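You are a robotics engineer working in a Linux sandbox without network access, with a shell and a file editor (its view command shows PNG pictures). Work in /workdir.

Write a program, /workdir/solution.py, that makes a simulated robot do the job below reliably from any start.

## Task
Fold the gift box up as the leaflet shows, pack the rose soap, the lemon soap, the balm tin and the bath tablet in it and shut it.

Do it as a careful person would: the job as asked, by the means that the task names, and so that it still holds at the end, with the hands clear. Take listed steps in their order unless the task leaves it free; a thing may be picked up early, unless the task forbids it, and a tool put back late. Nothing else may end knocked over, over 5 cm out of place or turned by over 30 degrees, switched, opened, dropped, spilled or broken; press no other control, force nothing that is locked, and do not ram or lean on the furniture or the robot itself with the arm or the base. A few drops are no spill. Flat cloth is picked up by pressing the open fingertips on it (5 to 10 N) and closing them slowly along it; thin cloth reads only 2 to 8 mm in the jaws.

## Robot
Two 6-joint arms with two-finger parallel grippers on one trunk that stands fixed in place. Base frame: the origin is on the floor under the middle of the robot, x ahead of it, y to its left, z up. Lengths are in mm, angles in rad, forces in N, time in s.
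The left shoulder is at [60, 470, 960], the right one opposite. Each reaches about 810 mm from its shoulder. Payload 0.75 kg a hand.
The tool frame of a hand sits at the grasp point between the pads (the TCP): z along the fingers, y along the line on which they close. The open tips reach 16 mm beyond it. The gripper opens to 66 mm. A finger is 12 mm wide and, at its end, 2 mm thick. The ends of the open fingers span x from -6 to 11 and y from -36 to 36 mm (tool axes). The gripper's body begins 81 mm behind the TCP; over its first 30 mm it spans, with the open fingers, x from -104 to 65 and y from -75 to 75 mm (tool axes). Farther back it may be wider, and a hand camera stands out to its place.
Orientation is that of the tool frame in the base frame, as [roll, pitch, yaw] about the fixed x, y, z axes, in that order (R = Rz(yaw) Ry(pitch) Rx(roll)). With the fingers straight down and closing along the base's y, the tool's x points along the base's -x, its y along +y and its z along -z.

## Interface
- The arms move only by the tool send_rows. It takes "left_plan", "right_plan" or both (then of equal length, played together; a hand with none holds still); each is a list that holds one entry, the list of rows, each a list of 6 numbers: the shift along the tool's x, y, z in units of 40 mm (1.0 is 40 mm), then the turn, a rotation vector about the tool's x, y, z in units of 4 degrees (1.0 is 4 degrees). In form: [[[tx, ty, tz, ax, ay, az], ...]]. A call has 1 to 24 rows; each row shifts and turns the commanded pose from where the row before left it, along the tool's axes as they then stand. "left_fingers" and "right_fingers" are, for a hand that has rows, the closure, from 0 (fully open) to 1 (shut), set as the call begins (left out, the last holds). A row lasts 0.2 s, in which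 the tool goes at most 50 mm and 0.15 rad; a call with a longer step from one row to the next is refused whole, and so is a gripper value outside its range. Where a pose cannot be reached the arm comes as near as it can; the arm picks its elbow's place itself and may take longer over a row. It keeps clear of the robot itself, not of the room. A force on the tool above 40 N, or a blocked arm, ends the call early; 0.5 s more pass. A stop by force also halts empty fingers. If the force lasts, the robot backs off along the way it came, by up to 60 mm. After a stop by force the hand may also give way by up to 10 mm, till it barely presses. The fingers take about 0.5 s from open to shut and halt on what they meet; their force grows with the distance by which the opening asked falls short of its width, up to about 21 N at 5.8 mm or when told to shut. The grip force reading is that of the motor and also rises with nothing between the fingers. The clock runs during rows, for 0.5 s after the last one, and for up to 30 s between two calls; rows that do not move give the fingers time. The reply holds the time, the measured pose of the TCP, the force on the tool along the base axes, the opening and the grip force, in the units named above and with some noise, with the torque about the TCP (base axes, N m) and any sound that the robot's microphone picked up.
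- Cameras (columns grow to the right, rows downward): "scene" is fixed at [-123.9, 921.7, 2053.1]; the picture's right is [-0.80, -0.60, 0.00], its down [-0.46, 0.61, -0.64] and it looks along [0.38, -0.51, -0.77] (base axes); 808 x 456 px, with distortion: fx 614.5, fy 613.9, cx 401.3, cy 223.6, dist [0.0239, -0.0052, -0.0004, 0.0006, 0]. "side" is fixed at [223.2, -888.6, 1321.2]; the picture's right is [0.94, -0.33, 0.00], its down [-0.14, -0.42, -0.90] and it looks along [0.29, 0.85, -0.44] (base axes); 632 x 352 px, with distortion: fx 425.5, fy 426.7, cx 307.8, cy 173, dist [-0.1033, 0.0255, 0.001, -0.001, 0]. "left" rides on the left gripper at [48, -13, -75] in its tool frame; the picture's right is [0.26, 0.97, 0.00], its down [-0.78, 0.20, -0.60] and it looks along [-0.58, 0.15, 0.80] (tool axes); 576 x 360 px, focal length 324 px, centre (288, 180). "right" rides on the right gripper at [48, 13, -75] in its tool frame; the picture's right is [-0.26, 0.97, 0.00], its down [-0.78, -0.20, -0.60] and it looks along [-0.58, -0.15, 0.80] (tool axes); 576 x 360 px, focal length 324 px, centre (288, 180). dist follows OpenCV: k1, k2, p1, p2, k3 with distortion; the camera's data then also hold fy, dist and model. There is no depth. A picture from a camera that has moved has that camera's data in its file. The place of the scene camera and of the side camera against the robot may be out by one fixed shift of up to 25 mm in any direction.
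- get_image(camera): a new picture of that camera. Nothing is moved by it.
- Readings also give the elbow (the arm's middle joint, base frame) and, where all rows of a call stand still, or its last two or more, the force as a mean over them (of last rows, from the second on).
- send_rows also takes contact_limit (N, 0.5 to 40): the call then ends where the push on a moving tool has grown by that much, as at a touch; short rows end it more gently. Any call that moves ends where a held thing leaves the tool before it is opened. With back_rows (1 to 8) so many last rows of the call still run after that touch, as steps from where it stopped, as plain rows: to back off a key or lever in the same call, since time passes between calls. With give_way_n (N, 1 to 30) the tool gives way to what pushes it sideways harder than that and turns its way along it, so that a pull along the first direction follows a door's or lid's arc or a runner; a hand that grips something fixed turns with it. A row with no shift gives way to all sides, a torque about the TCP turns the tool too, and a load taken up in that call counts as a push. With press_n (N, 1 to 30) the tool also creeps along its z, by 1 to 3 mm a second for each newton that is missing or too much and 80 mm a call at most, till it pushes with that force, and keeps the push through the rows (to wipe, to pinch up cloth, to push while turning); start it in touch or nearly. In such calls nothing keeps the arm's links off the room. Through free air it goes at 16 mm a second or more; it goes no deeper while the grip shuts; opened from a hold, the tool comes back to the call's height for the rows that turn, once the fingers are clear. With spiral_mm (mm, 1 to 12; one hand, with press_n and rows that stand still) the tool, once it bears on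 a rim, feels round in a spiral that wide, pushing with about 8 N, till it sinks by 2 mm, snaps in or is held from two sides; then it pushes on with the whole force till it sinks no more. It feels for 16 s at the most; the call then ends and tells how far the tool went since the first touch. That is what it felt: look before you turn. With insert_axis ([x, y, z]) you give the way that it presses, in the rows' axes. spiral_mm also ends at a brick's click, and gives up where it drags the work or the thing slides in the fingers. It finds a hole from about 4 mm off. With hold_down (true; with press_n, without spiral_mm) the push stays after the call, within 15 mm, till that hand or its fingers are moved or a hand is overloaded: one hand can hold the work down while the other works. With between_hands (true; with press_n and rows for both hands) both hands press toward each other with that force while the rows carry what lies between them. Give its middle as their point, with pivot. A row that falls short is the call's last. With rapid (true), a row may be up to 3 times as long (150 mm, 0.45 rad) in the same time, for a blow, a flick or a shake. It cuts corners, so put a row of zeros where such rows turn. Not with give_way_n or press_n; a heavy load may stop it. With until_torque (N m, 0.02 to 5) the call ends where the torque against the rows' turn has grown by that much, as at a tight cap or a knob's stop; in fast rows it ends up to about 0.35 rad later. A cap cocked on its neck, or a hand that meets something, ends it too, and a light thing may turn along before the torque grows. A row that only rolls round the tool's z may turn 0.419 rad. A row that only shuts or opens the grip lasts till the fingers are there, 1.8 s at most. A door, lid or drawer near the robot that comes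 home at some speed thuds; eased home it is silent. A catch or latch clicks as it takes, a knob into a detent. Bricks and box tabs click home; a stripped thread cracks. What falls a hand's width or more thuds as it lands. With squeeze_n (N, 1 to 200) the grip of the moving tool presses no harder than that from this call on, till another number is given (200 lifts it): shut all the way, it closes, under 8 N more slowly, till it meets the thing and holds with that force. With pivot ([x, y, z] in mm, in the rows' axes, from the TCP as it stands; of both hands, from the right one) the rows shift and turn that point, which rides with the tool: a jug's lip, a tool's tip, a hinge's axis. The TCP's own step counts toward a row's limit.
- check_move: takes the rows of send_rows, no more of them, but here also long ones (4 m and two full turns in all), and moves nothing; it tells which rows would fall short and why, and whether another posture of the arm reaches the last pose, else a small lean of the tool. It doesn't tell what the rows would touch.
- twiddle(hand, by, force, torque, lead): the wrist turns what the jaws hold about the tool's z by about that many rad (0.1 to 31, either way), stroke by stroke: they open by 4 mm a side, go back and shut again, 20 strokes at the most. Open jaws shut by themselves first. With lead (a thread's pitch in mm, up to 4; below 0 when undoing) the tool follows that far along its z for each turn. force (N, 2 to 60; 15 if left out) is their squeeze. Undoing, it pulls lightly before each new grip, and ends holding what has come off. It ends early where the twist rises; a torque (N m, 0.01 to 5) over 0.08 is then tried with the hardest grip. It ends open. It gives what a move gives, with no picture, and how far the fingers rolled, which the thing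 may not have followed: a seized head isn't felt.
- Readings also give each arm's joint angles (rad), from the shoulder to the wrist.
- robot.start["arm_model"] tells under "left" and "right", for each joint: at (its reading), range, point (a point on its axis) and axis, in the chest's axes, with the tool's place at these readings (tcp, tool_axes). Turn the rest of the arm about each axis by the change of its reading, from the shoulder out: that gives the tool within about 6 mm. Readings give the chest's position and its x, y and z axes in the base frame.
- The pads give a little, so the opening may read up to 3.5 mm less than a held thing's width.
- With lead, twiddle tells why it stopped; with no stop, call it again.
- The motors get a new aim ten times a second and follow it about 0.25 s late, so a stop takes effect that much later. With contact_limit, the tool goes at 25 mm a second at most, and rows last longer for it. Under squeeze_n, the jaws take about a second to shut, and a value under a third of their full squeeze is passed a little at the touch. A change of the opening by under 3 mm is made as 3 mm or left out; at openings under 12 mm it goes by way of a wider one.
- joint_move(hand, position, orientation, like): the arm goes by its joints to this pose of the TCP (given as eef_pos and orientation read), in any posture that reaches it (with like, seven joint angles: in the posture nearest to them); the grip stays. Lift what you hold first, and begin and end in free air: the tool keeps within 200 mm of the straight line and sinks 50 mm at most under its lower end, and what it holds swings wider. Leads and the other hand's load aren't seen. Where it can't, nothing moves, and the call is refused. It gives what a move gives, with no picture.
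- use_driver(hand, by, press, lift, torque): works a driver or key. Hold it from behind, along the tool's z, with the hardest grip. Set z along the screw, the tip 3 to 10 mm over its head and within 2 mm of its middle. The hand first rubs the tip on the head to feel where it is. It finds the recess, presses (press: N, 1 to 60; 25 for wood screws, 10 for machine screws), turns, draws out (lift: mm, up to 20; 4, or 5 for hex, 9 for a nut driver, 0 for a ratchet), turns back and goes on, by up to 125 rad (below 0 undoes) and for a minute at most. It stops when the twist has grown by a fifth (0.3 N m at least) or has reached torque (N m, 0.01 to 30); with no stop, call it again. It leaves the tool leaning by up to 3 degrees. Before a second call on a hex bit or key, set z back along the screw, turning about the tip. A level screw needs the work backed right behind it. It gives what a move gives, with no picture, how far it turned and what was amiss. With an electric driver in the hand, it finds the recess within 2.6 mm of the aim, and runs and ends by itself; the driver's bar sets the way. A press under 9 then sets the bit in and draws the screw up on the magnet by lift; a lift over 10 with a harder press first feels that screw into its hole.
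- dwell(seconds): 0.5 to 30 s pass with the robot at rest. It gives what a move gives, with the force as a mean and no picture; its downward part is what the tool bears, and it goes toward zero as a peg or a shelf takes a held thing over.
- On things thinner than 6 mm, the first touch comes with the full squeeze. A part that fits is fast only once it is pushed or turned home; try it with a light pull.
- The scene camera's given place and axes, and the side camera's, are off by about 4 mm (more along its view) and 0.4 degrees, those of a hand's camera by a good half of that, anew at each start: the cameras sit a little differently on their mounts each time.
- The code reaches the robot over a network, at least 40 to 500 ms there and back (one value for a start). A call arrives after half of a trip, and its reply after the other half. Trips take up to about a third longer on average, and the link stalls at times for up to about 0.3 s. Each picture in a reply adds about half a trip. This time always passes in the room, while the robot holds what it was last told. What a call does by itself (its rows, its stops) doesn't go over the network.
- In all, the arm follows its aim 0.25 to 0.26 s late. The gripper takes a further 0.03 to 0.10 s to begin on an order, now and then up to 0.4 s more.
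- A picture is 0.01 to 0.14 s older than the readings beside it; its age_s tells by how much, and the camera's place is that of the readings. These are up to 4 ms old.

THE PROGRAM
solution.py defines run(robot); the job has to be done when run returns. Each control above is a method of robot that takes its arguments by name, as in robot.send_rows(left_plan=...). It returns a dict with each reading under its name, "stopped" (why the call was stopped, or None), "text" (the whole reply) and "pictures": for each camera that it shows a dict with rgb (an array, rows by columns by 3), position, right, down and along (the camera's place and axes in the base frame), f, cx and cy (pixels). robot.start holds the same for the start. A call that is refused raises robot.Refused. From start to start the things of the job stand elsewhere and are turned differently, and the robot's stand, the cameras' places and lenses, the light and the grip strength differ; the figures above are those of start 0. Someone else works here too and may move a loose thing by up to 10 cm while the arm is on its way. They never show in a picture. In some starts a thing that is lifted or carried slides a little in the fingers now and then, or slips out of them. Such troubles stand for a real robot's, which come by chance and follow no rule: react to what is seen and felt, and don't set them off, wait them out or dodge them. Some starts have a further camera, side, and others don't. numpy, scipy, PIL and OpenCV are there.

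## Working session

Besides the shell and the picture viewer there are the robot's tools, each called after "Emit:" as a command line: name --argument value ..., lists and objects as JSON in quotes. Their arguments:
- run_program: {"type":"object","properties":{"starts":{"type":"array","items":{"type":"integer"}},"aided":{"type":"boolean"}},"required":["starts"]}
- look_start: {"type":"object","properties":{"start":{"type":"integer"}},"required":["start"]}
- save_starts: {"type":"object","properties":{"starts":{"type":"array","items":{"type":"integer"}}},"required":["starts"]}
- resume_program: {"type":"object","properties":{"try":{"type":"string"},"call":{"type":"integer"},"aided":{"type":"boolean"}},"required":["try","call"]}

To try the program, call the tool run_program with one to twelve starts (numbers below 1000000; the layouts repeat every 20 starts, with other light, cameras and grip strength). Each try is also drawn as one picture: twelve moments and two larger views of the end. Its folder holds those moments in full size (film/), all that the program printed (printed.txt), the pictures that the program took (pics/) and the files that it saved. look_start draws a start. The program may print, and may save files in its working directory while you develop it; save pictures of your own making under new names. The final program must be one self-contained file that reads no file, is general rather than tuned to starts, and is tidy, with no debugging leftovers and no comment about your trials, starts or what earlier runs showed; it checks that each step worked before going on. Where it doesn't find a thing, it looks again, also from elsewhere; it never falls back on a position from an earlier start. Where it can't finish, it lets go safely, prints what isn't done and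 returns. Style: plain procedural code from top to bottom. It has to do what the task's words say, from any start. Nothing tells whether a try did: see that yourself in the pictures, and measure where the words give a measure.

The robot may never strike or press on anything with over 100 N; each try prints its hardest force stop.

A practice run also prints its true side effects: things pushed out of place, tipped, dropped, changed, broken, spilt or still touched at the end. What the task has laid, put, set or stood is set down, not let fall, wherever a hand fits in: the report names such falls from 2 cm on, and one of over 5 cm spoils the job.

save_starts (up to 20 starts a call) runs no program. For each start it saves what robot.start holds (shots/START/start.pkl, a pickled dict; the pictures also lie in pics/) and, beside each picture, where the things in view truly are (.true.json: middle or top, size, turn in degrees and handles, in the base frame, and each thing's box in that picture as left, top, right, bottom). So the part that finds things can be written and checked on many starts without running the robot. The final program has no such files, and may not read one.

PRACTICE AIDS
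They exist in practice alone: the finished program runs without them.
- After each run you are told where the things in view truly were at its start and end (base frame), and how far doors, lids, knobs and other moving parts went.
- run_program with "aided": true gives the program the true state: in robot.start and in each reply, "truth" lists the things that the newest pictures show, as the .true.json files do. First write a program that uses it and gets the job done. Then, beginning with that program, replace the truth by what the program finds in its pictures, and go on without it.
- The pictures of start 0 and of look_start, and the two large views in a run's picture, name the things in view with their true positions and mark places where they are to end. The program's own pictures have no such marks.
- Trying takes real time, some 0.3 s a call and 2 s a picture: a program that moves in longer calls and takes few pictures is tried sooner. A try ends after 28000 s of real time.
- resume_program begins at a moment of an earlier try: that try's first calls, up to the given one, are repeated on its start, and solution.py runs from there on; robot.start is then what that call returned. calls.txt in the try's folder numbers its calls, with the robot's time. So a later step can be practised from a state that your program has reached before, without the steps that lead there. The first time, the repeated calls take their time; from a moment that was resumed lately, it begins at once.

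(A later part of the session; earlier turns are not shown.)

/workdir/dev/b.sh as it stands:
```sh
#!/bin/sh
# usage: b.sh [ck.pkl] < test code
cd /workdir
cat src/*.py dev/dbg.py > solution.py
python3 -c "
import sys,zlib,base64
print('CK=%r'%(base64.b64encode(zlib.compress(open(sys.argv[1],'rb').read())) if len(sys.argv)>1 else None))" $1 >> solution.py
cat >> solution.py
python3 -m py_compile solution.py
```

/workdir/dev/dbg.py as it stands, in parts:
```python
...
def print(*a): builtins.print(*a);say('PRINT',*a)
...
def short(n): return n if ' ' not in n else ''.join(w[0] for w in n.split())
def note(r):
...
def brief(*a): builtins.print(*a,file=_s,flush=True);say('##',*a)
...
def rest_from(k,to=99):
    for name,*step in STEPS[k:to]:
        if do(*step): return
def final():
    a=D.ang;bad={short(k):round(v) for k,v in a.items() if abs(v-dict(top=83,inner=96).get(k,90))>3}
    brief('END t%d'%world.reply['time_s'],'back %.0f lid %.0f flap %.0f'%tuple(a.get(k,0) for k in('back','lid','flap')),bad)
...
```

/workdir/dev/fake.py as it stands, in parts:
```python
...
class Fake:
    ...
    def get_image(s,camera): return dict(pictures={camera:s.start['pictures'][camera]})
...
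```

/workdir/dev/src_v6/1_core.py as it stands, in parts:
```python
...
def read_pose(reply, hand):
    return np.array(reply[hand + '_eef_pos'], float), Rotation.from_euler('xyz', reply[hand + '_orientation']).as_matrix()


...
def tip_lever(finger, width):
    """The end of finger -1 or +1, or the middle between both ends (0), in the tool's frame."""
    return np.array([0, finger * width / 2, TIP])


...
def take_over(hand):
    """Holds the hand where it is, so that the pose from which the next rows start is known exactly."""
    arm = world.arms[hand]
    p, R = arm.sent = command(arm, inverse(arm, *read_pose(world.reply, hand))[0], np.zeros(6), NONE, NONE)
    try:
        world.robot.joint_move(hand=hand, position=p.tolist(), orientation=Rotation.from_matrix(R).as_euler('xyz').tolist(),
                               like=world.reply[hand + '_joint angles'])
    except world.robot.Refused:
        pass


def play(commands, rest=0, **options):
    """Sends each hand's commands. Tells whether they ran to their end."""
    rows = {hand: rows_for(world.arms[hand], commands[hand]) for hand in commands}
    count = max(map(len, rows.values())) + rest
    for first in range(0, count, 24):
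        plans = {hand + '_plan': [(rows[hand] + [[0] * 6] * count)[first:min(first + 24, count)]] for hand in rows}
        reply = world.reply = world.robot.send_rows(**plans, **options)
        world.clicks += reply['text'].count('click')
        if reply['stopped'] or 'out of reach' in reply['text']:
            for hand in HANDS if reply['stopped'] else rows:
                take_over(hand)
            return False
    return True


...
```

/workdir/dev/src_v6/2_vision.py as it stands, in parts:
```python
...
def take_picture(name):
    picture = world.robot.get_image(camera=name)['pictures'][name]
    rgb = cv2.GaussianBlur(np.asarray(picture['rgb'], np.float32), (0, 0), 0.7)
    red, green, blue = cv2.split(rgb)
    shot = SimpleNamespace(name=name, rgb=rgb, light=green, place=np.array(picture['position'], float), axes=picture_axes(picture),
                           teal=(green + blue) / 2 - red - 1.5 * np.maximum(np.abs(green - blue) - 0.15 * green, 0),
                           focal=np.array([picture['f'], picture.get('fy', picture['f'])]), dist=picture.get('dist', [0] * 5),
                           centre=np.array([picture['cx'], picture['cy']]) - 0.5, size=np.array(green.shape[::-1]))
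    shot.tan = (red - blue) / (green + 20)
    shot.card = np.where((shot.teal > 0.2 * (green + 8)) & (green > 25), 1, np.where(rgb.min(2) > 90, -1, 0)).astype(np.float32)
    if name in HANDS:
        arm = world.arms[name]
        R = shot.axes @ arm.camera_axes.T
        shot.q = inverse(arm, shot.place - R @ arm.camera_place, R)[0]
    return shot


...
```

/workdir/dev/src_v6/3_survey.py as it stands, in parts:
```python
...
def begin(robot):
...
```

```bash
cd /workdir; cat src/4_things.py; cat dev/pm.py; ls runs/134_start128/pics | tr '\n' ' '
```

```text
# ---------------------------------------------------------------- the toiletries and the counter

# Hue and its tolerance, least saturation, and the length and width of the coloured part without its rounded edges.
THINGS = {'rose soap': (334, 30, 0.06, 51, 35), 'lemon soap': (55, 14, 0.17, 49.5, 34),
          'balm tin': (220, 14, 0.22, 33, 33), 'bath tablet': (281, 28, 0.13, 40, 40)}
THING_HEIGHT = 18


def washed_out(shot):
    return (shot.rgb.min(2) > 190) & (shot.rgb.max(2) > 245)


def coloured(shot, name, margin=0):
    """The pixels that have a thing's colour once the picture's greys are made grey, and the glare that they enclose."""
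    hue, tolerance, least = THINGS[name][:3]
    grey = shot.rgb[(shot.card < 0) & (np.ptp(shot.rgb, axis=2) < 0.18 * shot.light) & ~washed_out(shot)]
    balance = np.median(grey / grey.mean(1, keepdims=True), 0) if len(grey) > 500 else 1
    rgb = cv2.GaussianBlur(shot.rgb, (0, 0), 0.8 * (shot.name in HANDS) + 0.01) / 255
    hsv = cv2.cvtColor(np.float32(np.where(rgb > 0.985, 1, np.minimum(rgb / balance, 1))), cv2.COLOR_RGB2HSV)
    mask = (np.abs((hsv[..., 0] - hue + 180) % 360 - 180) < tolerance) & (hsv[..., 1] > least + margin) & (hsv[..., 2] > 0.2)
    patches, hulls = cv2.morphologyEx(np.uint8(mask), cv2.MORPH_OPEN, np.ones((2, 2))), np.zeros(mask.shape, np.uint8)
    joint = np.ones((21 if shot.name in HANDS else 5,) * 2)
    for contour in cv2.findContours(cv2.dilate(patches, joint), cv2.RETR_EXTERNAL, cv2.CHAIN_APPROX_SIMPLE)[0]:
        cv2.fillConvexPoly(hulls, cv2.convexHull(contour), 1)
    return mask | (cv2.erode(hulls, joint) > 0) & washed_out(shot)


def shows(shot, pixels, points):
    return sample(np.float32(pixels), project(shot, shot.camera, points)) > 0.5


def spot(shot, name, middle, reach):
    """Where a thing lies within reach of a point on the counter: its place and the heading of its length, or None."""
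    (length, width), cell = THINGS[name][3:], 1 if reach < 200 else 2
    grid, contours = counter_grid(middle, reach, cell), []
    for margin in (0, 0.06, 0.12):  # the stricter ones leave out the tint that a thing casts on the counter
        pixels = coloured(shot, name, margin)
        mask = shows(shot, pixels, grid + THING_HEIGHT * Z)
        if name != 'balm tin':  # the others are coloured down to the counter
            mask &= shows(shot, pixels, grid + Z)
        mask = cv2.morphologyEx(np.uint8(mask), cv2.MORPH_OPEN, np.ones((3, 3)))
        mask = cv2.morphologyEx(mask, cv2.MORPH_CLOSE, np.ones((1 + 12 // cell,) * 2))
        contours += cv2.findContours(mask, cv2.RETR_EXTERNAL, cv2.CHAIN_APPROX_NONE)[0]
    best = (0.3 if shot.name in HANDS else 0.6, None)
    for contour in contours:
        points = grid[contour[:, 0, 1], contour[:, 0, 0], :2].astype(np.float32)
        centre, (a, b), heading = cv2.minAreaRect(points)
        area = cv2.contourArea(points) / (length * width * (0.95 if length > width else 0.785))
        misfit = abs(max(a, b) / length - 1) + abs(min(a, b) / width - 1) + abs(area - 1) / 2
        if misfit < best[0] and 0 < centre[0] - world.edge < 305:
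            best = (misfit, (np.array([*centre, middle[2]]), heading + 90 * (a < b) if length > width else None))
    return best[1]


def find_edge(shots):
    """The x of the counter's front edge, where its speckled stone begins."""
    grid = counter_grid(box_frame()[1] - (160, 0, 0), 330, 2)[125:200]
    votes = np.zeros(len(grid))
    for shot in shots:
        pixels = project(shot, camera_pose(shot, world.state), grid)
        light, card = sample(shot.light, pixels), sample(shot.card, pixels)
        speckle = cv2.blur(np.abs(np.diff(light, axis=1, prepend=0)), (9, 1)) / (light + 20)
        for i in range(7, len(grid) - 7):
            stone, floor = slice(i, i + 6), slice(i - 7, i - 1)
            votes[i] += np.sum((card[stone].mean(0) < -0.6) & (card[floor].max(0) < 0.5) & (light[floor].min(0) > 0)
                               & (speckle[stone].min(0) > 1.5 * np.median(speckle[floor], 0))
                               & (light[i:i + 2].mean(0) > 1.12 * light[i - 3:i - 1].mean(0)))
    if votes.max() < 20:
        raise Failed("the counter's edge was not found")
    return grid[np.argmax(votes), 0, 0] - 1


def glance(name):
    shot = take_picture(name)
    shot.camera = camera_pose(shot, world.state)
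    return shot


def on_counter(x, y):
    return np.array([x, y, box_frame()[1][2]])


def find_things(names, y):
    """Notes where things lie, looking along the counter with the left hand's camera, first at y, and with the scene camera."""
    missing = list(names)
    for camera, shift in (('left', 0), ('scene', 0), ('left', 120), ('left', -150), ('left', -300), ('scene', 0)):
        middle = on_counter(world.edge + 130, np.clip(y + shift, -150, 520))
        if camera == 'left':
            travel('left', viewpoint('left', in_box(middle), aim(heading_to('left', in_box(middle)), 15), 320), 170, width=FULL_WIDTH)
        else:
            park('left', 700)
        shot = glance(camera)
        for name in list(missing):
            found = spot(shot, name, middle, 400)
            if found:
                world.things[name] = found
                missing.remove(name)
        if not missing:
            return
    raise Failed(f'the {missing[0]} was not found')


def girth(name):
    return 36 if 'soap' in name else 41.5


def thing_stop(place, heading, lean, height):
    """The left hand's stop at a thing whose length points along heading, with the fingertips at a height over its underside."""
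    R = turn(Z, heading - 90) @ turn(X, -lean) @ aim(0, 0, 90)
    return place + (height - low_corner(R)[2]) * Z + 8 * R[:, 2] * (1, 1, 0), R, NONE


def finger_room(name, heading):
    """How far the open fingers round a thing stay from the other things and from what stands at the back of the counter."""
    place, across = world.things[name][0], np.r_[unit(heading + 90), 0]
    gaps = [np.linalg.norm(place + side * across - world.things[other][0]) - 30 for other in THINGS if other != name for side in (-32, 32)]
    return min(*gaps, world.edge + 275 - place[0] - 62 * abs(across[0]))


def grasp_for(name, goal):
    """The heading and the least lean at which the left hand reaches both a thing and its goal."""
    place, heading = world.things[name]
    if heading is None:
        headings = sorted(range(90, 191, 20), key=lambda h: -min(finger_room(name, h), 0))[:3]
    else:
        headings = sorted(heading % 180 + np.array([0, -180, 180]), key=lambda h: abs(h - 100))
    for lean in range(8, 40, 4):
        for heading in headings:
            if all(reachable('left', thing_stop(*where, lean, height), 0.08) for where in ((place, heading), goal) for height in (3, 70)):
                return heading, lean
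    raise Failed(f'the {name} is out of reach')


def pick(name, goal):
    """Takes a thing in the left hand, looking at it from just above first. Returns how it is held, or None if it is not."""
    for ahead, height in ((25, 75), (10, 110), (40, 85)):
        place, (heading, lean) = world.things[name][0], grasp_for(name, goal)
        travel('left', thing_stop(place + ahead * np.r_[unit(heading), 0], heading, lean, height), 90, width=FULL_WIDTH)
        found = spot(glance('left'), name, place, 130)
        if not found:
            find_things([name], place[1])
            continue
        world.things[name] = found
        if np.linalg.norm(found[0] - place) < 20:
            break
    else:
        travel('left', thing_stop(world.things[name][0], *grasp_for(name, goal), 75), 90)
    place, (heading, lean) = world.things[name][0], grasp_for(name, goal)
    size = girth(name)
    move('left', [thing_stop(place, heading, lean, height) for height in (35, 3)], width=size + 20, step=12, rest=1)
    if abs(grip('left', 0, 5, squeeze_n=10) - size + 1) < 5:
        return place, heading, lean
    grip('left', FULL_WIDTH, squeeze_n=200)
    move('left', [thing_stop(place, heading, lean, 60)])
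    return None


def shift_thing(name, goal, clearance):
    """Tries once to set a thing down at goal (place, heading), carrying it no higher than it must, and notes where it ends."""
    held = pick(name, goal)
    if not held:
        return
    (place, heading, lean), size = held, world.reply['left_opening']
    way = [thing_stop(place, heading, lean, 3 + clearance), thing_stop(*goal, lean, 3 + clearance - (goal[0] - place)[2]),
           thing_stop(*goal, lean, 14), thing_stop(*goal, lean, 2)]
    try:
        move('left', way, step=20, rest=1, slip_ends=True)
        landed = felt_tip('left')[2] < in_box(way[-1][0])[2] + 11
    except Failed:
        landed = False
    kept = world.reply['left_opening'] > size - 8
    if kept and not landed:
        move('left', [here('left', clearance * Z), way[0], thing_stop(place, heading, lean, 2)], step=12, rest=1)
    grip('left', min(size + 16, FULL_WIDTH), squeeze_n=200)
    move('left', [here('left', 60 * Z)])
    if kept and landed:
        world.things[name] = goal[0], None if world.things[name][1] is None else goal[1]
    else:
        find_things([name], (place + goal[0])[1] / 2)


def clear_things(line):
    """Puts the things that lie where the box is to be folded beyond a line on the left."""
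    spots = [on_counter(world.edge + x, line + y) for x, y in ((200, 25), (160, 80), (120, 25), (45, 25), (80, 80), (160, 25), (82, 25))]
    for _ in range(12):
        in_the_way = [name for name in THINGS if world.things[name][0][1] < line]
        if not in_the_way:
            park('left')
            return
        name = max(in_the_way, key=lambda name: world.things[name][0][1])
        others = np.array([world.things[other][0] for other in THINGS if other != name])
        shift_thing(name, (max(spots, key=lambda p: min(np.linalg.norm(others - p, axis=1).min(), 60)), 90), 27)
    raise Failed('no room could be made for folding')


import sys,glob,cv2,numpy as np,os
# pm.py RUN cols scale lo hi : montage of the program's own pictures
d=glob.glob('/workdir/runs/'+sys.argv[1]+'*')[0];cols=int(sys.argv[2]);sc=float(sys.argv[3]);lo,hi=map(int,sys.argv[4:6]);ims=[]
for f in sorted(glob.glob(d+'/pics/*.png')):
    n=os.path.basename(f)
    if lo<=int(n[:3])<=hi:
        im=cv2.resize(cv2.imread(f),(int(576*sc),int(360*sc)),interpolation=cv2.INTER_AREA);cv2.putText(im,n[:-4],(2,16),0,.55,(255,0,255),2);ims.append(im)
ims+=[ims[0]*0]*(-len(ims)%cols);cv2.imwrite('/workdir/v/a.png',np.vstack([np.hstack(ims[i:i+cols]) for i in range(0,len(ims),cols)]))
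000_left.json 000_left.png 000_right.json 000_right.png 000_scene.json 000_scene.png 000_side.json 000_side.png 003_scene.json 003_scene.png 007_left.json 007_left.png 011_left.json 011_left.png 015_left.json 015_left.png 017_left.json 017_left.png 022_right.json 022_right.png 026_right.json 026_right.png 030_right.json 030_right.png 033_right.json 033_right.png 035_scene.json 035_scene.png 037_left.json 037_left.png 040_left.json 040_left.png 049_left.json 049_left.png 058_left.json 058_left.png 067_left.json 067_left.png 078_left.json 078_left.png 081_scene.json 081_scene.png 083_left.json 083_left.png 085_left.json 085_left.png 088_left.json 088_left.png 090_left.json 090_left.png 093_scene.json 093_scene.png 095_left.json 095_left.png 097_left.json 097_left.png 100_left.json 100_left.png 102_left.json 102_left.png 105_scene.json 105_scene.png 107_left.json 107_left.png 109_left.json 109_left.png 112_left.json 112_left.png 114_left.json 114_left.png 116_scene.json 116_scene.png 118_left.json 118_left.png 120_left.json 120_left.png 129_left.json 129_left.png 131_left.json 131_left.png 133_left.json 133_left.png 136_left.json 136_left.png 138_left.json 138_left.png 140_left.json 140_left.png 148_left.json 148_left.png 151_left.json 151_left.png 153_scene.json 153_scene.png 155_left.json 155_left.png 157_left.json 157_left.png 159_left.json 159_left.png 162_scene.json 162_scene.png 166_scene.json 166_scene.png 168_left.json 168_left.png 170_left.json 170_left.png 172_scene.json 172_scene.png 174_left.json 174_left.png 176_left.json 176_left.png 178_left.json 178_left.png 180_scene.json 180_scene.png 184_scene.json 184_scene.png 186_left.json 186_left.png 188_left.json 188_left.png 190_scene.json 190_scene.png 192_left.json 192_left.png 194_left.json 194_left.png 196_left.json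 196_left.png 198_scene.json 198_scene.png 
```

View /workdir/runs/134_start128/film.png

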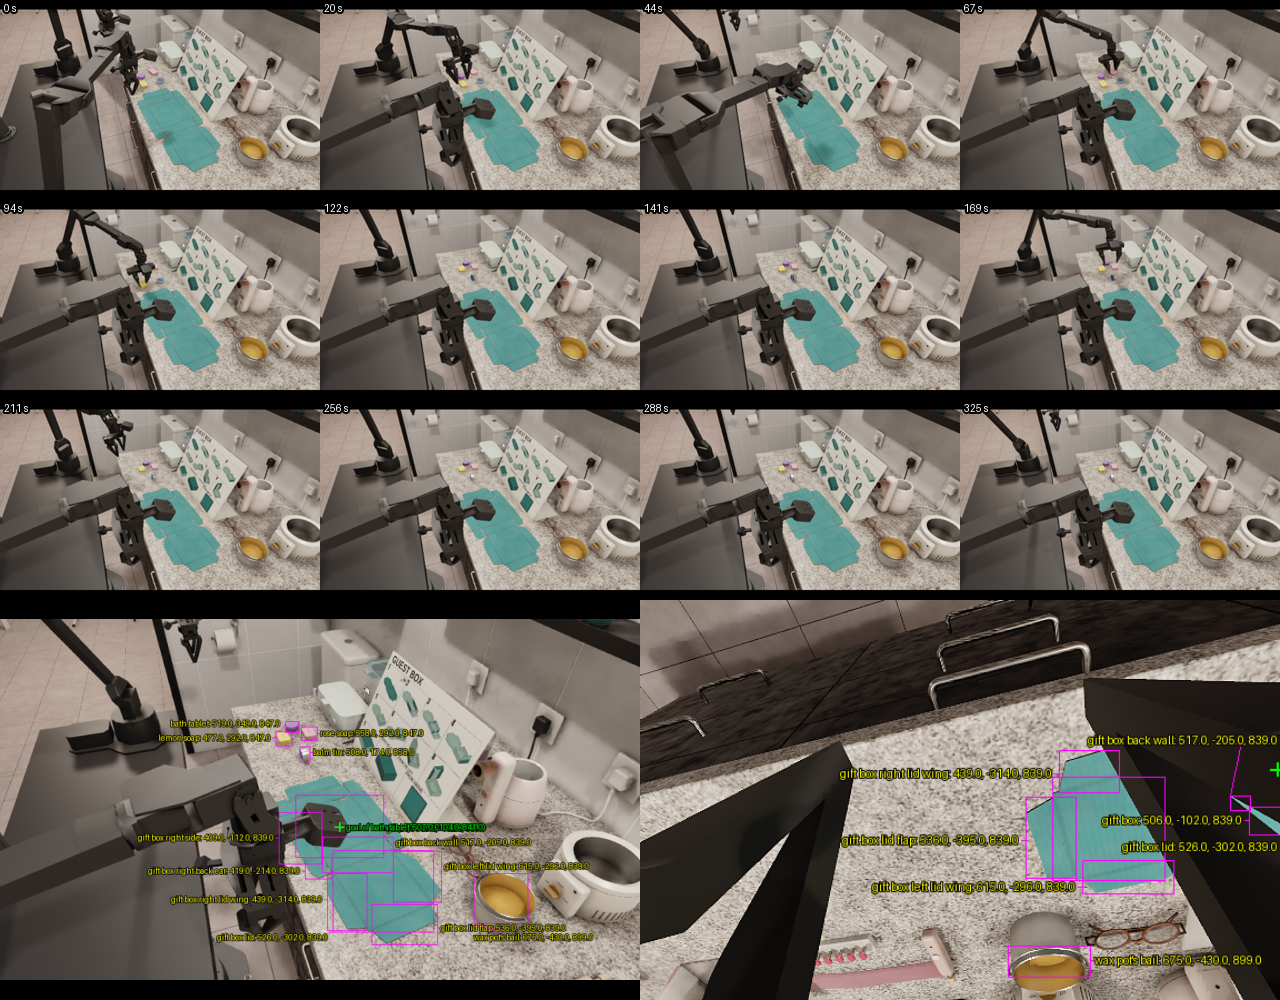

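```bash
cd /workdir; sed -n 55,135p runs/134_start128/calls.txt | awk '{printf "%s %s %s;", $1,$2,$4}' | sed 's/send_rows/s/g; s/get_image/IMG/g; s/joint_move/J/g'; python3 - <<'E'
import cv2,numpy as np,glob
d='runs/134_start128/pics/'
ims=[]
for n in ('067_left','078_left','083_left','118_left','120_left','129_left','138_left','140_left','148_left'):
    im=cv2.resize(cv2.imread(d+n+'.png'),(432,270),interpolation=cv2.INTER_AREA);cv2.putText(im,n,(2,16),0,.55,(255,0,255),2);ims.append(im)
cv2.imwrite('v/a.png',np.vstack([np.hstack(ims[i:i+3]) for i in (0,3,6)]))
E
```

```text
55 110.6 s;56 111.4 J;57 112.3 J;58 113.9 s;59 115.2 s;60 118.4 s;61 118.5 IMG;62 122.5 s;63 122.6 IMG;64 126.3 s;65 126.4 IMG;66 128.6 s;67 128.7 IMG;68 132.2 s;69 132.4 IMG;70 136.5 s;71 136.7 IMG;72 140.8 s;73 141.0 IMG;74 144.8 s;75 145.0 IMG;76 147.5 s;77 147.6 IMG;78 151.0 s;79 151.1 IMG;80 155.1 s;81 155.3 IMG;82 159.4 s;83 159.5 IMG;84 163.4 s;85 163.5 IMG;86 165.9 s;87 166.0 IMG;88 169.4 s;89 169.5 IMG;90 173.4 s;91 173.6 IMG;92 177.7 s;93 177.8 IMG;94 181.7 s;95 181.8 IMG;96 184.2 s;97 184.3 IMG;98 187.7 s;99 189.9 s;100 194.7 s;101 196.2 s;102 197.4 s;103 198.7 s;104 198.8 IMG;105 202.9 s;106 203.1 IMG;107 206.4 s;108 206.7 IMG;109 210.6 s;110 210.8 IMG;111 214.4 s;112 214.6 IMG;113 218.5 s;114 218.6 IMG;115 222.2 s;116 224.4 s;117 229.1 s;118 230.5 s;119 231.8 s;120 233.0 s;121 233.1 IMG;122 237.5 s;123 237.7 IMG;124 241.8 s;125 241.9 IMG;126 245.9 s;127 246.0 IMG;128 248.4 s;129 248.5 IMG;130 251.1 s;131 251.2 IMG;132 256.0 s;133 256.1 IMG;134 257.4 s;135 260.2 s;
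```

View /workdir/v/a.png

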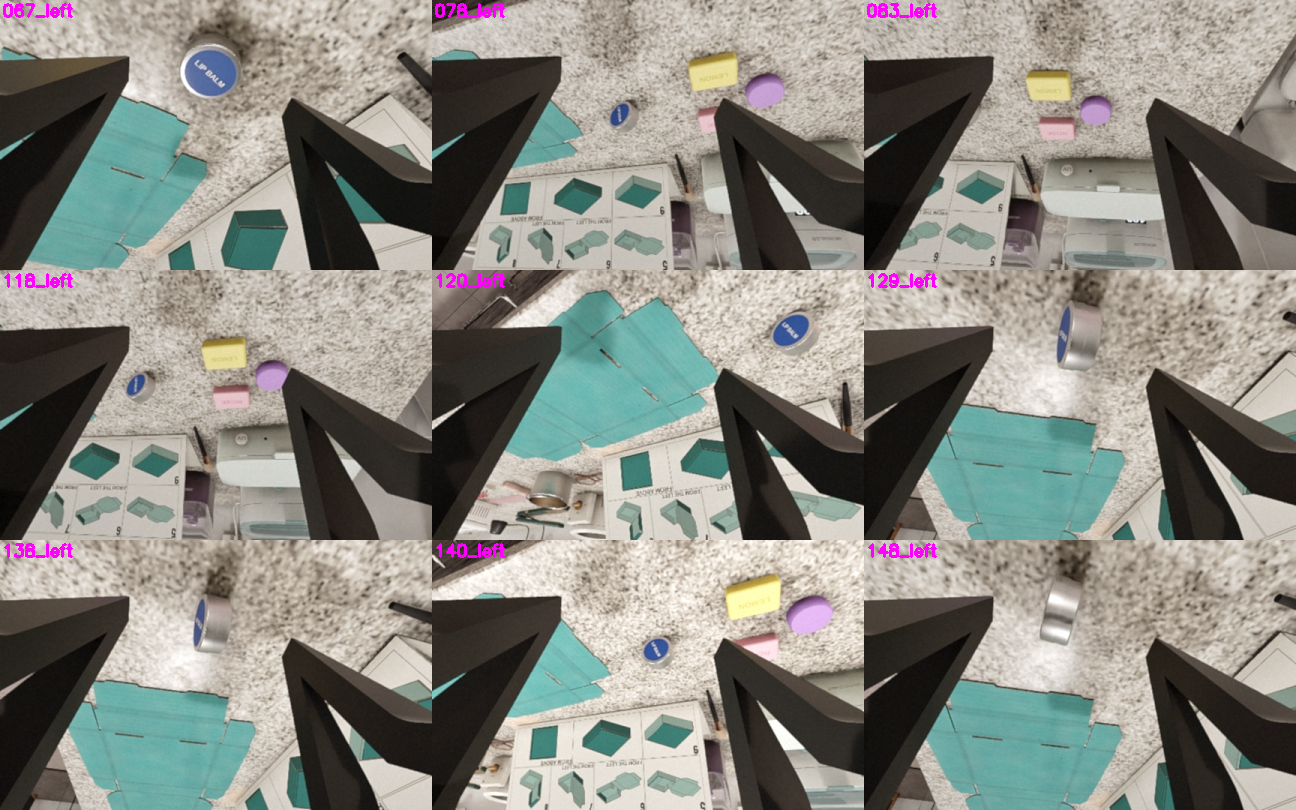

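```bash
cd /workdir; for s in 120 122 124 127 125; do echo "== $s"; python3 - $s <<'E'
import sys
L=[l.split() for l in open(f'runs/134_start{sys.argv[1]}/calls.txt')]
out=[];run=0
for l in L:
    if len(l)<4 or not l[0].isdigit(): continue
    if l[3]=='send_rows': run+=1;continue
    if run: out.append(f's{run}');run=0
    out.append(('I' if l[3]=='get_image' else 'J')+l[0])
s=' '.join(out);i=s.find('I1',s.find('I17'))
print(s[len(s)//4:][:900])
E
done; python3 - <<'E'
import cv2,numpy as np,glob,os
fs=sorted(glob.glob('runs/134_start122/pics/*.png'));print([os.path.basename(f)[:-4] for f in fs][-32:])
fs=sorted(glob.glob('runs/134_start125/pics/*.png'));print([os.path.basename(f)[:-4] for f in fs][-85:])
E
```

```text
== 120
 s5 I90 s9 I100 s1 I102 s15 I118 s5 I124 s5 I130 s4 J135 J136 s6 I143 s2 I146 s4 I151 s11 I163 s1 I165 s11 I177 s9 I187 s3 I191 s11 I203 s1 I205 s11 I217 s3 I221 s15 I237 s10 I248 s19 I268 s5 I274 s9 I284 s8 I293 s1 I295 s9 I305 s9 I315 s1 I317 s8 I326 s9 I336 s1 I338 s10 I349 s9 I359 s1 I361 s1 I363 s6 I370 s2 I373 s6 I380 s1 I382 s6 I389 s1 I391 s6 I398 s2 I401 s26 I428 s4 I433
== 122
78 s6 I85 s9 I95 s4 I100 s9 I110 s1 I112 s15 I128 s5 I134 s5 I140 s11 I152 s1 I154 s11 I166 s9 I176 s3 I180 s11 I192 s1 I194 s11 I206 s3 I210 s15 I226 s10 I237 s19 J257 J258 s13 I272 s3 I276 s8 I285 s1 I287 s1 I289 s31 I321 s1 I323 s1 I325 s7 I333 s1 I335 s1 I337 s7 I345 s5 I351 s7 I359 s1 I361 s1 I363 s12 I376 s3 I380 s7 I388 s7 I396 s7 I404 s7 I412 s5 I418 s7 I426 s1 I428 s1 I430
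== 124
4 s5 I100 s9 I110 s1 I112 s15 I128 s5 I134 s5 I140 s11 I152 s1 I154 s11 I166 s9 I176 s3 I180 s11 I192 s1 I194 s11 I206 s3 I210 s15 I226 s8 I235 s9 J245 J246 s3 J250 J251 s6 I258 s2 I261 s4 I266 s5 I272 s9 I282 s8 I291 s1 I293 s8 I302 s9 I312 s1 I314 s8 I323 s10 I334 s1 I336 s8 I345 s9 I355 s1 I357 s1 I359 s6 I366 s2 I369 s1 I371 s1 I373 s7 I381 s1 I383 s6 I390 s2 I393 s6 I400 s2 I403 s27 I431 s4 I436
== 127
 J88 J89 s6 I96 s9 I106 s4 I111 s9 I121 s1 I123 s15 I139 s5 I145 s5 I151 s11 I163 s1 I165 s11 I177 s9 I187 s3 I191 s11 I203 s1 I205 s11 I217 s3 I221 s15 I237 s10 I248 s7 J256 J257 s13 I271 s5 I277 s9 I287 s9 I297 s1 I299 s9 I309 s9 I319 s1 I321 s8 I330 s9 I340 s10 I351 s1 I353 s10 I364 s9 I374 s1 I376 s1 I378 s6 I385 s1 I387 s6 I394 s1 I396 s6 I403 s2 I406 s6 I413 s2 I416 s27 I444 s4 I449
== 125
I246 s8 I255 s1 I257 s8 I266 s9 I276 s1 I278 s8 I287 s9 I297 s1 I299 s8 I308 s9 I318 s1 I320 s1 I322 s6 I329 s2 I332 s7 I340 s1 I342 s6 I349 s1 I351 s3 J355 J356 s3 I360 s1 I362 s1 I364 s1 I366 s1 I368 s1 I370 s1 I372 s1 I374 s1 I376 s6 I383 s1 I385 s1 I387 s1 I389 s1 I391 s1 I393 s1 I395 s6 I402 s1 I404 s1 I406 s1 I408 s1 I410 s1 I412 s1 I414 s1 I416 s7 I424 s2 I427 s1 I429 s1 I431 s1 I433 s1 I435 s1 I437 s7 I445 s2 I448 s1 I450 s1 I452 s1 I454 s1 I456 s1 I458 s6 I465 s1 I467 s1 I469 s1 I471 s1 I473 s1 I475 s1 I477 s6 I484 s1 I486 s1 I488 s1 I490 s1 I492 s1 I494 s1 I496 s1 I498 s3 I502 s1 I504 s1 I506 s1 I508 s1 I510 s1 I512 s1 I514 s1 I516 s1 I518 s1 I520 s1 I522 s1 I524 s1 I526 s1 I528 s1 I530 s1 I532 s3 I536 s1 I538 s1 I540 s1 I542 s1 I544 s1 I546 s1 I548 s1 I550 s1 I552 s1 I554 s1 I556 s1 I558 s1 I560 s1 I562 s1 I564 s1 I566
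['231_left', '233_left', '246_left', '250_right', '268_left', '280_left', '317_scene', '321_left', '331_left', '333_scene', '335_left', '368_left', '370_scene', '372_left', '380_left', '382_scene', '384_left', '392_left', '399_left', '407_left', '409_scene', '411_left', '424_scene', '428_left', '436_left', '445_left', '453_left', '462_left', '468_left', '476_left', '479_scene', '481_left']
['411_left', '414_scene', '416_left', '418_left', '420_left', '422_left', '424_left', '426_left', '428_left', '436_left', '438_left', '440_left', '442_left', '444_left', '446_left', '448_left', '456_left', '458_left', '460_left', '462_scene', '464_left', '466_left', '468_left', '470_left', '478_left', '481_left', '484_left', '486_left', '488_left', '490_left', '492_left', '500_left', '503_left', '506_left', '508_left', '510_left', '512_left', '514_left', '521_left', '523_left', '525_left', '527_left', '529_left', '531_left', '534_left', '541_left', '543_left', '545_left', '547_scene', '549_left', '551_left', '553_left', '555_scene', '559_scene', '561_left', '563_left', '565_left', '567_scene', '569_left', '571_left', '573_left', '575_scene', '577_left', '579_left', '581_scene', '583_left', '585_left', '587_left', '589_scene', '593_scene', '595_left', '597_left', '599_left', '601_scene', '603_left', '605_left', '607_left', '609_scene', '611_left', '613_left', '615_scene', '617_left', '619_left', '621_left', '623_scene']
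```

```bash
cd /workdir; python3 - <<'E'
import cv2,numpy as np,glob
ims=[]
for r,n in ((122,'268_left'),(122,'280_left'),(122,'321_left'),(122,'331_left'),(122,'335_left'),(122,'368_left'),(122,'372_left'),(122,'384_left'),(122,'411_left')):
    im=cv2.resize(cv2.imread(f'runs/134_start{r}/pics/'+n+'.png'),(432,270),interpolation=cv2.INTER_AREA);cv2.putText(im,n,(2,16),0,.55,(255,0,255),2);ims.append(im)
cv2.imwrite('v/a.png',np.vstack([np.hstack(ims[i:i+3]) for i in (0,3,6)]))
E
sed -n 237,272p runs/134_start122/calls.txt | awk '{printf "%s %s %s;", $1,$2,$4}' | sed 's/send_rows/s/g; s/get_image/IMG/g; s/joint_move/J/g'; cat dev/t_pinch.py
```

```text
237 526.5 IMG;238 530.1 s;239 533.9 s;240 535.8 s;241 537.0 s;242 538.3 s;243 539.5 s;244 540.9 s;245 542.5 s;246 543.6 s;247 545.2 s;248 547.9 s;249 549.1 s;250 550.2 s;251 551.7 s;252 553.3 s;253 554.4 s;254 555.8 s;255 558.4 s;256 560.0 s;257 560.9 J;258 561.8 J;259 562.6 s;260 564.3 s;261 565.4 s;262 566.4 s;263 567.5 s;264 568.9 s;265 569.8 s;266 571.2 s;267 573.5 s;268 576.8 s;269 578.4 s;270 580.7 s;271 584.9 s;272 585.0 IMG;def test(robot):
    D.ang={};D.box=None;note(robot.start);robot.get_image(camera='scene');robot.get_image(camera='left');robot.get_image(camera='right')
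    world.state[PART['box']][:2]=D.box[:2];world.state[PART['box']][3]=D.box[2]
    for h in HANDS:
        world.arms[h].width=18 if h=='left' else 0;world.arms[h].force=NONE;take_over(h);settle(h)
    move('right',[here('right',force=-22*Z)]);say('-- go')
    c=world.clicks;pinch_front();press_tabs(c);final()
```

View /workdir/v/a.png

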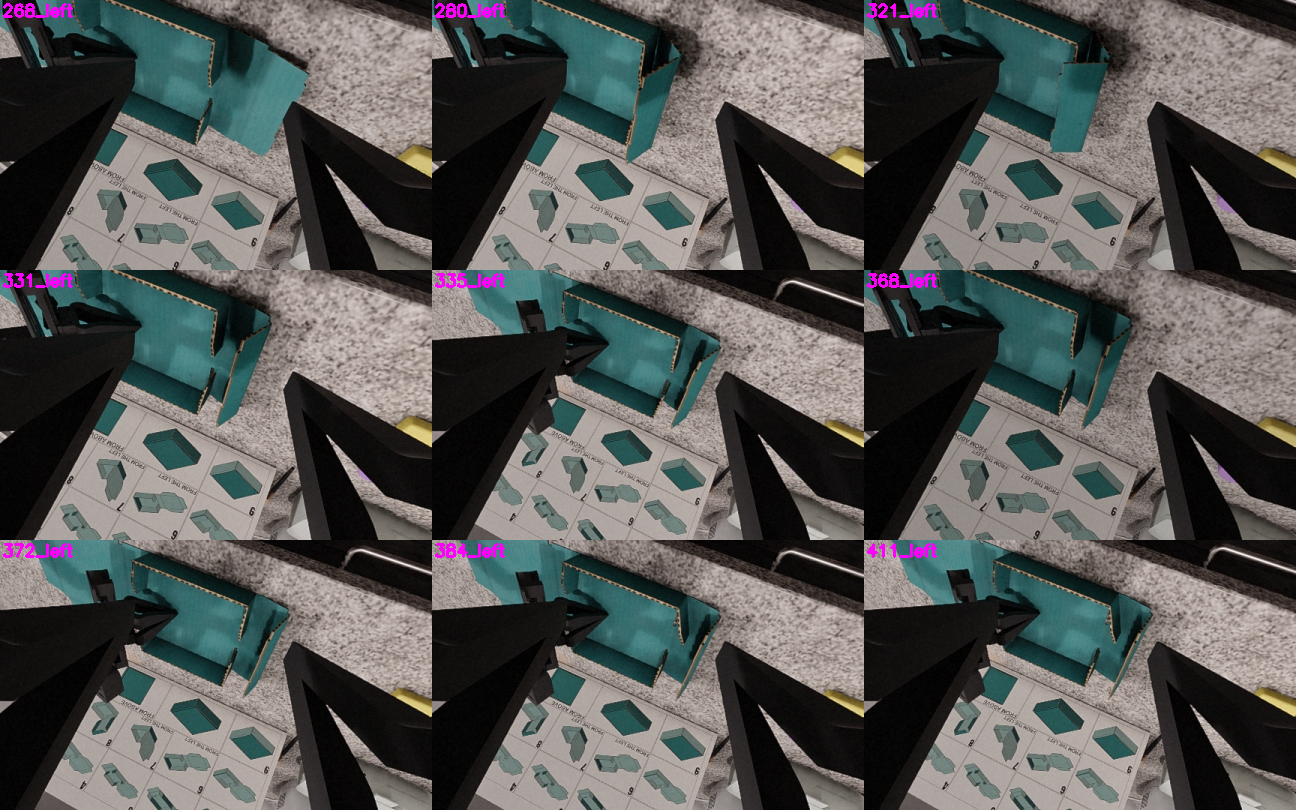

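```bash
cd /workdir; cat > dev/t_probe.py <<'E'
def test(robot):
    D.ang={};D.box=None;note(robot.start)
    for c in ('scene','left','right'): robot.get_image(camera=c)
    r=robot.start;p,R=read_pose(r,'left')
    brief(np.array(D.box),{short(k):round(v) for k,v in D.ang.items()},'L',p+R@tip_lever(-1,r['left_opening'])-(*D.box[:2],838),r['left_opening'],r['left_wrist_force'])
E
sh dev/b.sh <<'E'
def test(robot):
    begin(robot);D.tries=1;rest_from(0,7);final()
E
```

```text
(no output)
```

Emit:
run_program --starts '[122]' --aided true

```text
start 122: the program ran to its end; ended at 535 s after 247 calls; force stops 0; side effects: none; picture: runs/135_start122/film.png
truly, at the start (base frame, mm): gift box middle [384.0, -102.0, 839.0], turned -171.0 degrees; rose soap middle [444.0, 224.0, 847.0], turned -110.0 degrees; gift box inside top [384.0, -103.0, 841.0], turned -171.0 degrees; lemon soap middle [360.0, 144.0, 847.0], turned -77.0 degrees; balm tin middle [444.0, 143.0, 847.0], turned 8.0 degrees; bath tablet middle [351.0, 236.0, 847.0], turned -13.0 degrees; gift box right front ear middle [271.0, -12.0, 839.0], turned to -0.0 degrees (shut 90.0, open 0.0); gift box right side middle [287.0, -117.0, 839.0], turned to 0.0 degrees (shut 90.0, open 0.0); gift box front wall middle [368.0, 1.0, 839.0], turned to -0.0 degrees (shut 90.0, open 0.0); gift box wall top middle [364.0, 25.0, 839.0], turned to 0.0 degrees (shut 90.0, open 0.0); gift box inner wall middle [361.0, 49.0, 839.0], turned to 0.0 degrees (shut 90.0, open 0.0); gift box right back ear middle [303.0, -218.0, 839.0], turned to 0.0 degrees (shut 90.0, open 0.0); gift box back wall middle [400.0, -204.0, 839.0], turned to -0.0 degrees (shut 90.0, open 0.0); gift box left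 front ear middle [465.0, 18.0, 839.0], turned to -0.0 degrees (shut 90.0, open 0.0); gift box left side middle [481.0, -87.0, 839.0], turned to 0.0 degrees (shut 90.0, open 0.0); UV steriliser start button middle [544.0, 300.0, 868.0], slid to -0.0 (shut 0.0, open 2.0)
truly, at the end (base frame, mm): gift box middle [382.0, -39.0, 840.0], turned 179.0 degrees; rose soap middle [412.0, 351.0, 847.0], turned -90.0 degrees; gift box inside top [382.0, -40.0, 841.0], turned 179.0 degrees; lemon soap middle [373.0, 294.0, 847.0], turned -90.0 degrees; balm tin middle [298.0, 293.0, 847.0], turned 9.0 degrees; bath tablet middle [452.0, 294.0, 847.0], turned -12.0 degrees; gift box left back ear middle [433.0, -119.0, 861.0], turned to 87.8 degrees (shut 90.0, open 0.0); gift box right back ear middle [328.0, -117.0, 861.0], turned to 86.3 degrees (shut 90.0, open 0.0); gift box back wall middle [380.0, -142.0, 840.0], turned to 0.0 degrees (shut 90.0, open 0.0); gift box left side middle [459.0, -40.0, 861.0], turned to 88.6 degrees (shut 90.0, open 0.0); gift box right side middle [305.0, -37.0, 861.0], turned to 88.6 degrees (shut 90.0, open 0.0); gift box wall top middle [384.0, 40.0, 883.0], turned to 83.2 degrees (shut 90.0, open 0.0); gift box inner wall middle [384.0, 36.0, 862.0], turned to 95.8 degrees (shut 90.0, open 0.0); gift box front wall middle [384.0, 43.0, 861.0], turned to 89.3 degrees (shut 90.0, open 0.0); gift box left front ear middle [434.0, 39.0, 862.0], turned to 89.5 degrees (shut 90.0, open 0.0); gift box right front ear middle [334.0, 41.0, 862.0], turned to 89.5 degrees (shut 90.0, open 0.0)
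truly, parts that move: gift box right front ear turns from 90 (shut) to 0 (open) degrees: -0 at the start, -70.1 to 165.5 on the way, 89.5 at the end; gift box right side turns from 90 (shut) to 0 (open) degrees: 0 at the start, 0 to 158.2 on the way, 88.6 at the end; gift box front wall turns from 90 (shut) to 0 (open) degrees: -0 at the start, -0 to 90 on the way, 89.3 at the end; gift box wall top turns from 90 (shut) to 0 (open) degrees: 0 at the start, 0 to 117 on the way, 83.2 at the end; gift box inner wall turns from 90 (shut) to 0 (open) degrees: 0 at the start, 0 to 107.2 on the way, 95.8 at the end; gift box right back ear turns from 90 (shut) to 0 (open) degrees: 0 at the start, -64.2 to 169.6 on the way, 86.3 at the end; gift box back wall turns from 90 (shut) to 0 (open) degrees: -0 at the start, -1.5 to 4.4 on the way, 0 at the end; gift box left front ear turns from 90 (shut) to 0 (open) degrees: -0 at the start, -72.8 to 168.5 on the way, 89.5 at the end
```

```bash
cd /workdir; sed -n '/^-- raise_front/,/^## 6/p' $(ls -d runs/* | tail -1)/out.txt | cut -c1-140 | head -50; sh dev/b.sh < dev/t_probe.py
```

```text
-- raise_front
218 l[0 88 82] e[-4 -2 2] o0 inner=7 top=8 front=71 front=81 ffe=88
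219 l[0 65 58] e[-9 -7 -3] o0 inner=12 top=61 front=89 nfe=95 ffe=96
220 l[0 79 48] e[-10 -1 -3] o0 inner=8 top=100 front=62 nfe=88 ffe=88 far=90 near=90
221 l[0 94 43] e[-9 1 -6] o0 inner=6 top=113 front=37
222 l[0 99 40] e[-9 -2 -5] o0 top=115 front=32
223 l[0 103 37] e[-9 -4 -3] o0 top=117 front=29 nfe=86 ffe=86
224 l[0 135 82] e[1 2 1] o0 inner=2 top=65 far=84 near=84 front=44
226 LOOK left n8 hits228 0.92 m0.01 s[135, 57, 50] [383.3 -40.8 838.7  -1.1] 
-- roll_front
228 l[0 53 61] e[-2 2 -4] o50 top=76 front=82 nfe=91 ffe=92
229 l[0 44 46] e[-2 3 -6] o43 top=94 inner=6 front=90 nfe=102 ffe=103 far=92 near=91
230 l[0 45 35] e[-1 4 1] o38 inner=16 front=88 nfe=99 ffe=100
231 l[0 49 28] e[-1 2 2] o36 top=84 inner=39 nfe=97 ffe=97
232 l[0 54 22] e[-4 3 -13] o30 inner=55 front=90 top=99 nfe=91 ffe=91
233 l[0 60 17] e[-5 -1 -8] o24 inner=58
234 l[0 67 15] e[-5 -2 -6] o19 inner=81 front=88 top=84 nfe=90 far=89 near=89
235 l[0 73 14] e[-4 -2 -4] o13 inner=103 top=71
236 l[0 78 13] e[-4 1 -4] o8 inner=107 front=90 top=73
237 grip l 18->18.1 inner=98 top=81 !!heard: click, click
238 l[0 78 28] e[-1 0 0] o18
239 grip l 0->8.9
240 l[0 78 12] e[1 1 7] o9 top=83
241 grip l 0->8.1
243 grip l 30->30.3 inner=96
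246 LOOK left n8 hits173 0.82 m0.01 s[67, -38, -43] [383.9 -41.7 838.6  -1.1] nbe=91/86 ffe=84/90 nfe=84/90
247 r[-1 -29 80] e[-1 -1 1] o0
## 6@247:tRO
```

Emit:
resume_program --try "134_start122" --call 243 --aided true

```text
start 122: the program ran to its end; ended at 540 s after 3 calls; force stops 1, the hardest at 41 N; side effects: guest box is still touched; guest box inner is still touched; picture: runs/136_start122/film.png
truly, at the start (base frame, mm): gift box middle [384.0, -102.0, 839.0], turned -171.0 degrees; rose soap middle [444.0, 224.0, 847.0], turned -110.0 degrees; gift box inside top [384.0, -103.0, 841.0], turned -171.0 degrees; lemon soap middle [360.0, 144.0, 847.0], turned -77.0 degrees; balm tin middle [444.0, 143.0, 847.0], turned 8.0 degrees; bath tablet middle [351.0, 236.0, 847.0], turned -13.0 degrees; gift box right front ear middle [271.0, -12.0, 839.0], turned to -0.0 degrees (shut 90.0, open 0.0); gift box right side middle [287.0, -117.0, 839.0], turned to 0.0 degrees (shut 90.0, open 0.0); gift box front wall middle [368.0, 1.0, 839.0], turned to -0.0 degrees (shut 90.0, open 0.0); gift box wall top middle [364.0, 25.0, 839.0], turned to 0.0 degrees (shut 90.0, open 0.0); gift box inner wall middle [361.0, 49.0, 839.0], turned to 0.0 degrees (shut 90.0, open 0.0); gift box right back ear middle [303.0, -218.0, 839.0], turned to 0.0 degrees (shut 90.0, open 0.0); gift box back wall middle [400.0, -204.0, 839.0], turned to -0.0 degrees (shut 90.0, open 0.0); gift box left front ear middle [465.0, 18.0, 839.0], turned to -0.0 degrees (shut 90.0, open 0.0); gift box left side middle [481.0, -87.0, 839.0], turned to 0.0 degrees (shut 90.0, open 0.0); UV steriliser start button middle [544.0, 300.0, 868.0], slid to -0.0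 (shut 0.0, open 2.0)
truly, at the end (base frame, mm): gift box middle [382.0, -39.0, 839.0], turned 179.0 degrees; rose soap middle [410.0, 351.0, 847.0], turned -90.0 degrees; gift box inside top [382.0, -41.0, 841.0], turned 179.0 degrees; lemon soap middle [373.0, 292.0, 847.0], turned -90.0 degrees; balm tin middle [296.0, 294.0, 847.0], turned 9.0 degrees; bath tablet middle [452.0, 294.0, 847.0], turned -12.0 degrees; gift box wall top middle [383.0, 41.0, 883.0], turned to 87.8 degrees (shut 90.0, open 0.0); gift box inner wall middle [383.0, 18.0, 874.0], turned to 29.3 degrees (shut 90.0, open 0.0); gift box front wall middle [383.0, 43.0, 861.0], turned to 87.4 degrees (shut 90.0, open 0.0); gift box right front ear middle [334.0, 36.0, 860.0], turned to 97.4 degrees (shut 90.0, open 0.0); gift box left front ear middle [432.0, 35.0, 860.0], turned to 97.4 degrees (shut 90.0, open 0.0); gift box left back ear middle [433.0, -120.0, 860.0], turned to 85.6 degrees (shut 90.0, open 0.0); gift box back wall middle [381.0, -143.0, 840.0], turned to 0.0 degrees (shut 90.0, open 0.0); gift box right back ear middle [330.0, -119.0, 860.0], turned to 84.5 degrees (shut 90.0, open 0.0); gift box left side middle [458.0, -40.0, 861.0], turned to 91.8 degrees (shut 90.0, open 0.0); gift box right side middle [307.0, -39.0, 861.0], turned to 91.8 degrees (shut 90.0, open 0.0)
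truly, parts that move: gift box right front ear turns from 90 (shut) to 0 (open) degrees: -0 at the start, -42.3 to 166 on the way, 97.4 at the end; gift box right side turns from 90 (shut) to 0 (open) degrees: 0 at the start, 0 to 149.3 on the way, 91.8 at the end; gift box front wall turns from 90 (shut) to 0 (open) degrees: -0 at the start, -0 to 88.7 on the way, 87.4 at the end; gift box wall top turns from 90 (shut) to 0 (open) degrees: 0 at the start, -0.1 to 116.4 on the way, 87.8 at the end; gift box inner wall turns from 90 (shut) to 0 (open) degrees: 0 at the start, 0 to 29.3 on the way, 29.3 at the end; gift box right back ear turns from 90 (shut) to 0 (open) degrees: 0 at the start, -42.2 to 164.6 on the way, 84.5 at the end; gift box back wall turns from 90 (shut) to 0 (open) degrees: -0 at the start, -1.5 to 4 on the way, 0 at the end; gift box left front ear turns from 90 (shut) to 0 (open) degrees: -0 at the start, -71.8 to 168.1 on the way, 97.4 at the end
```

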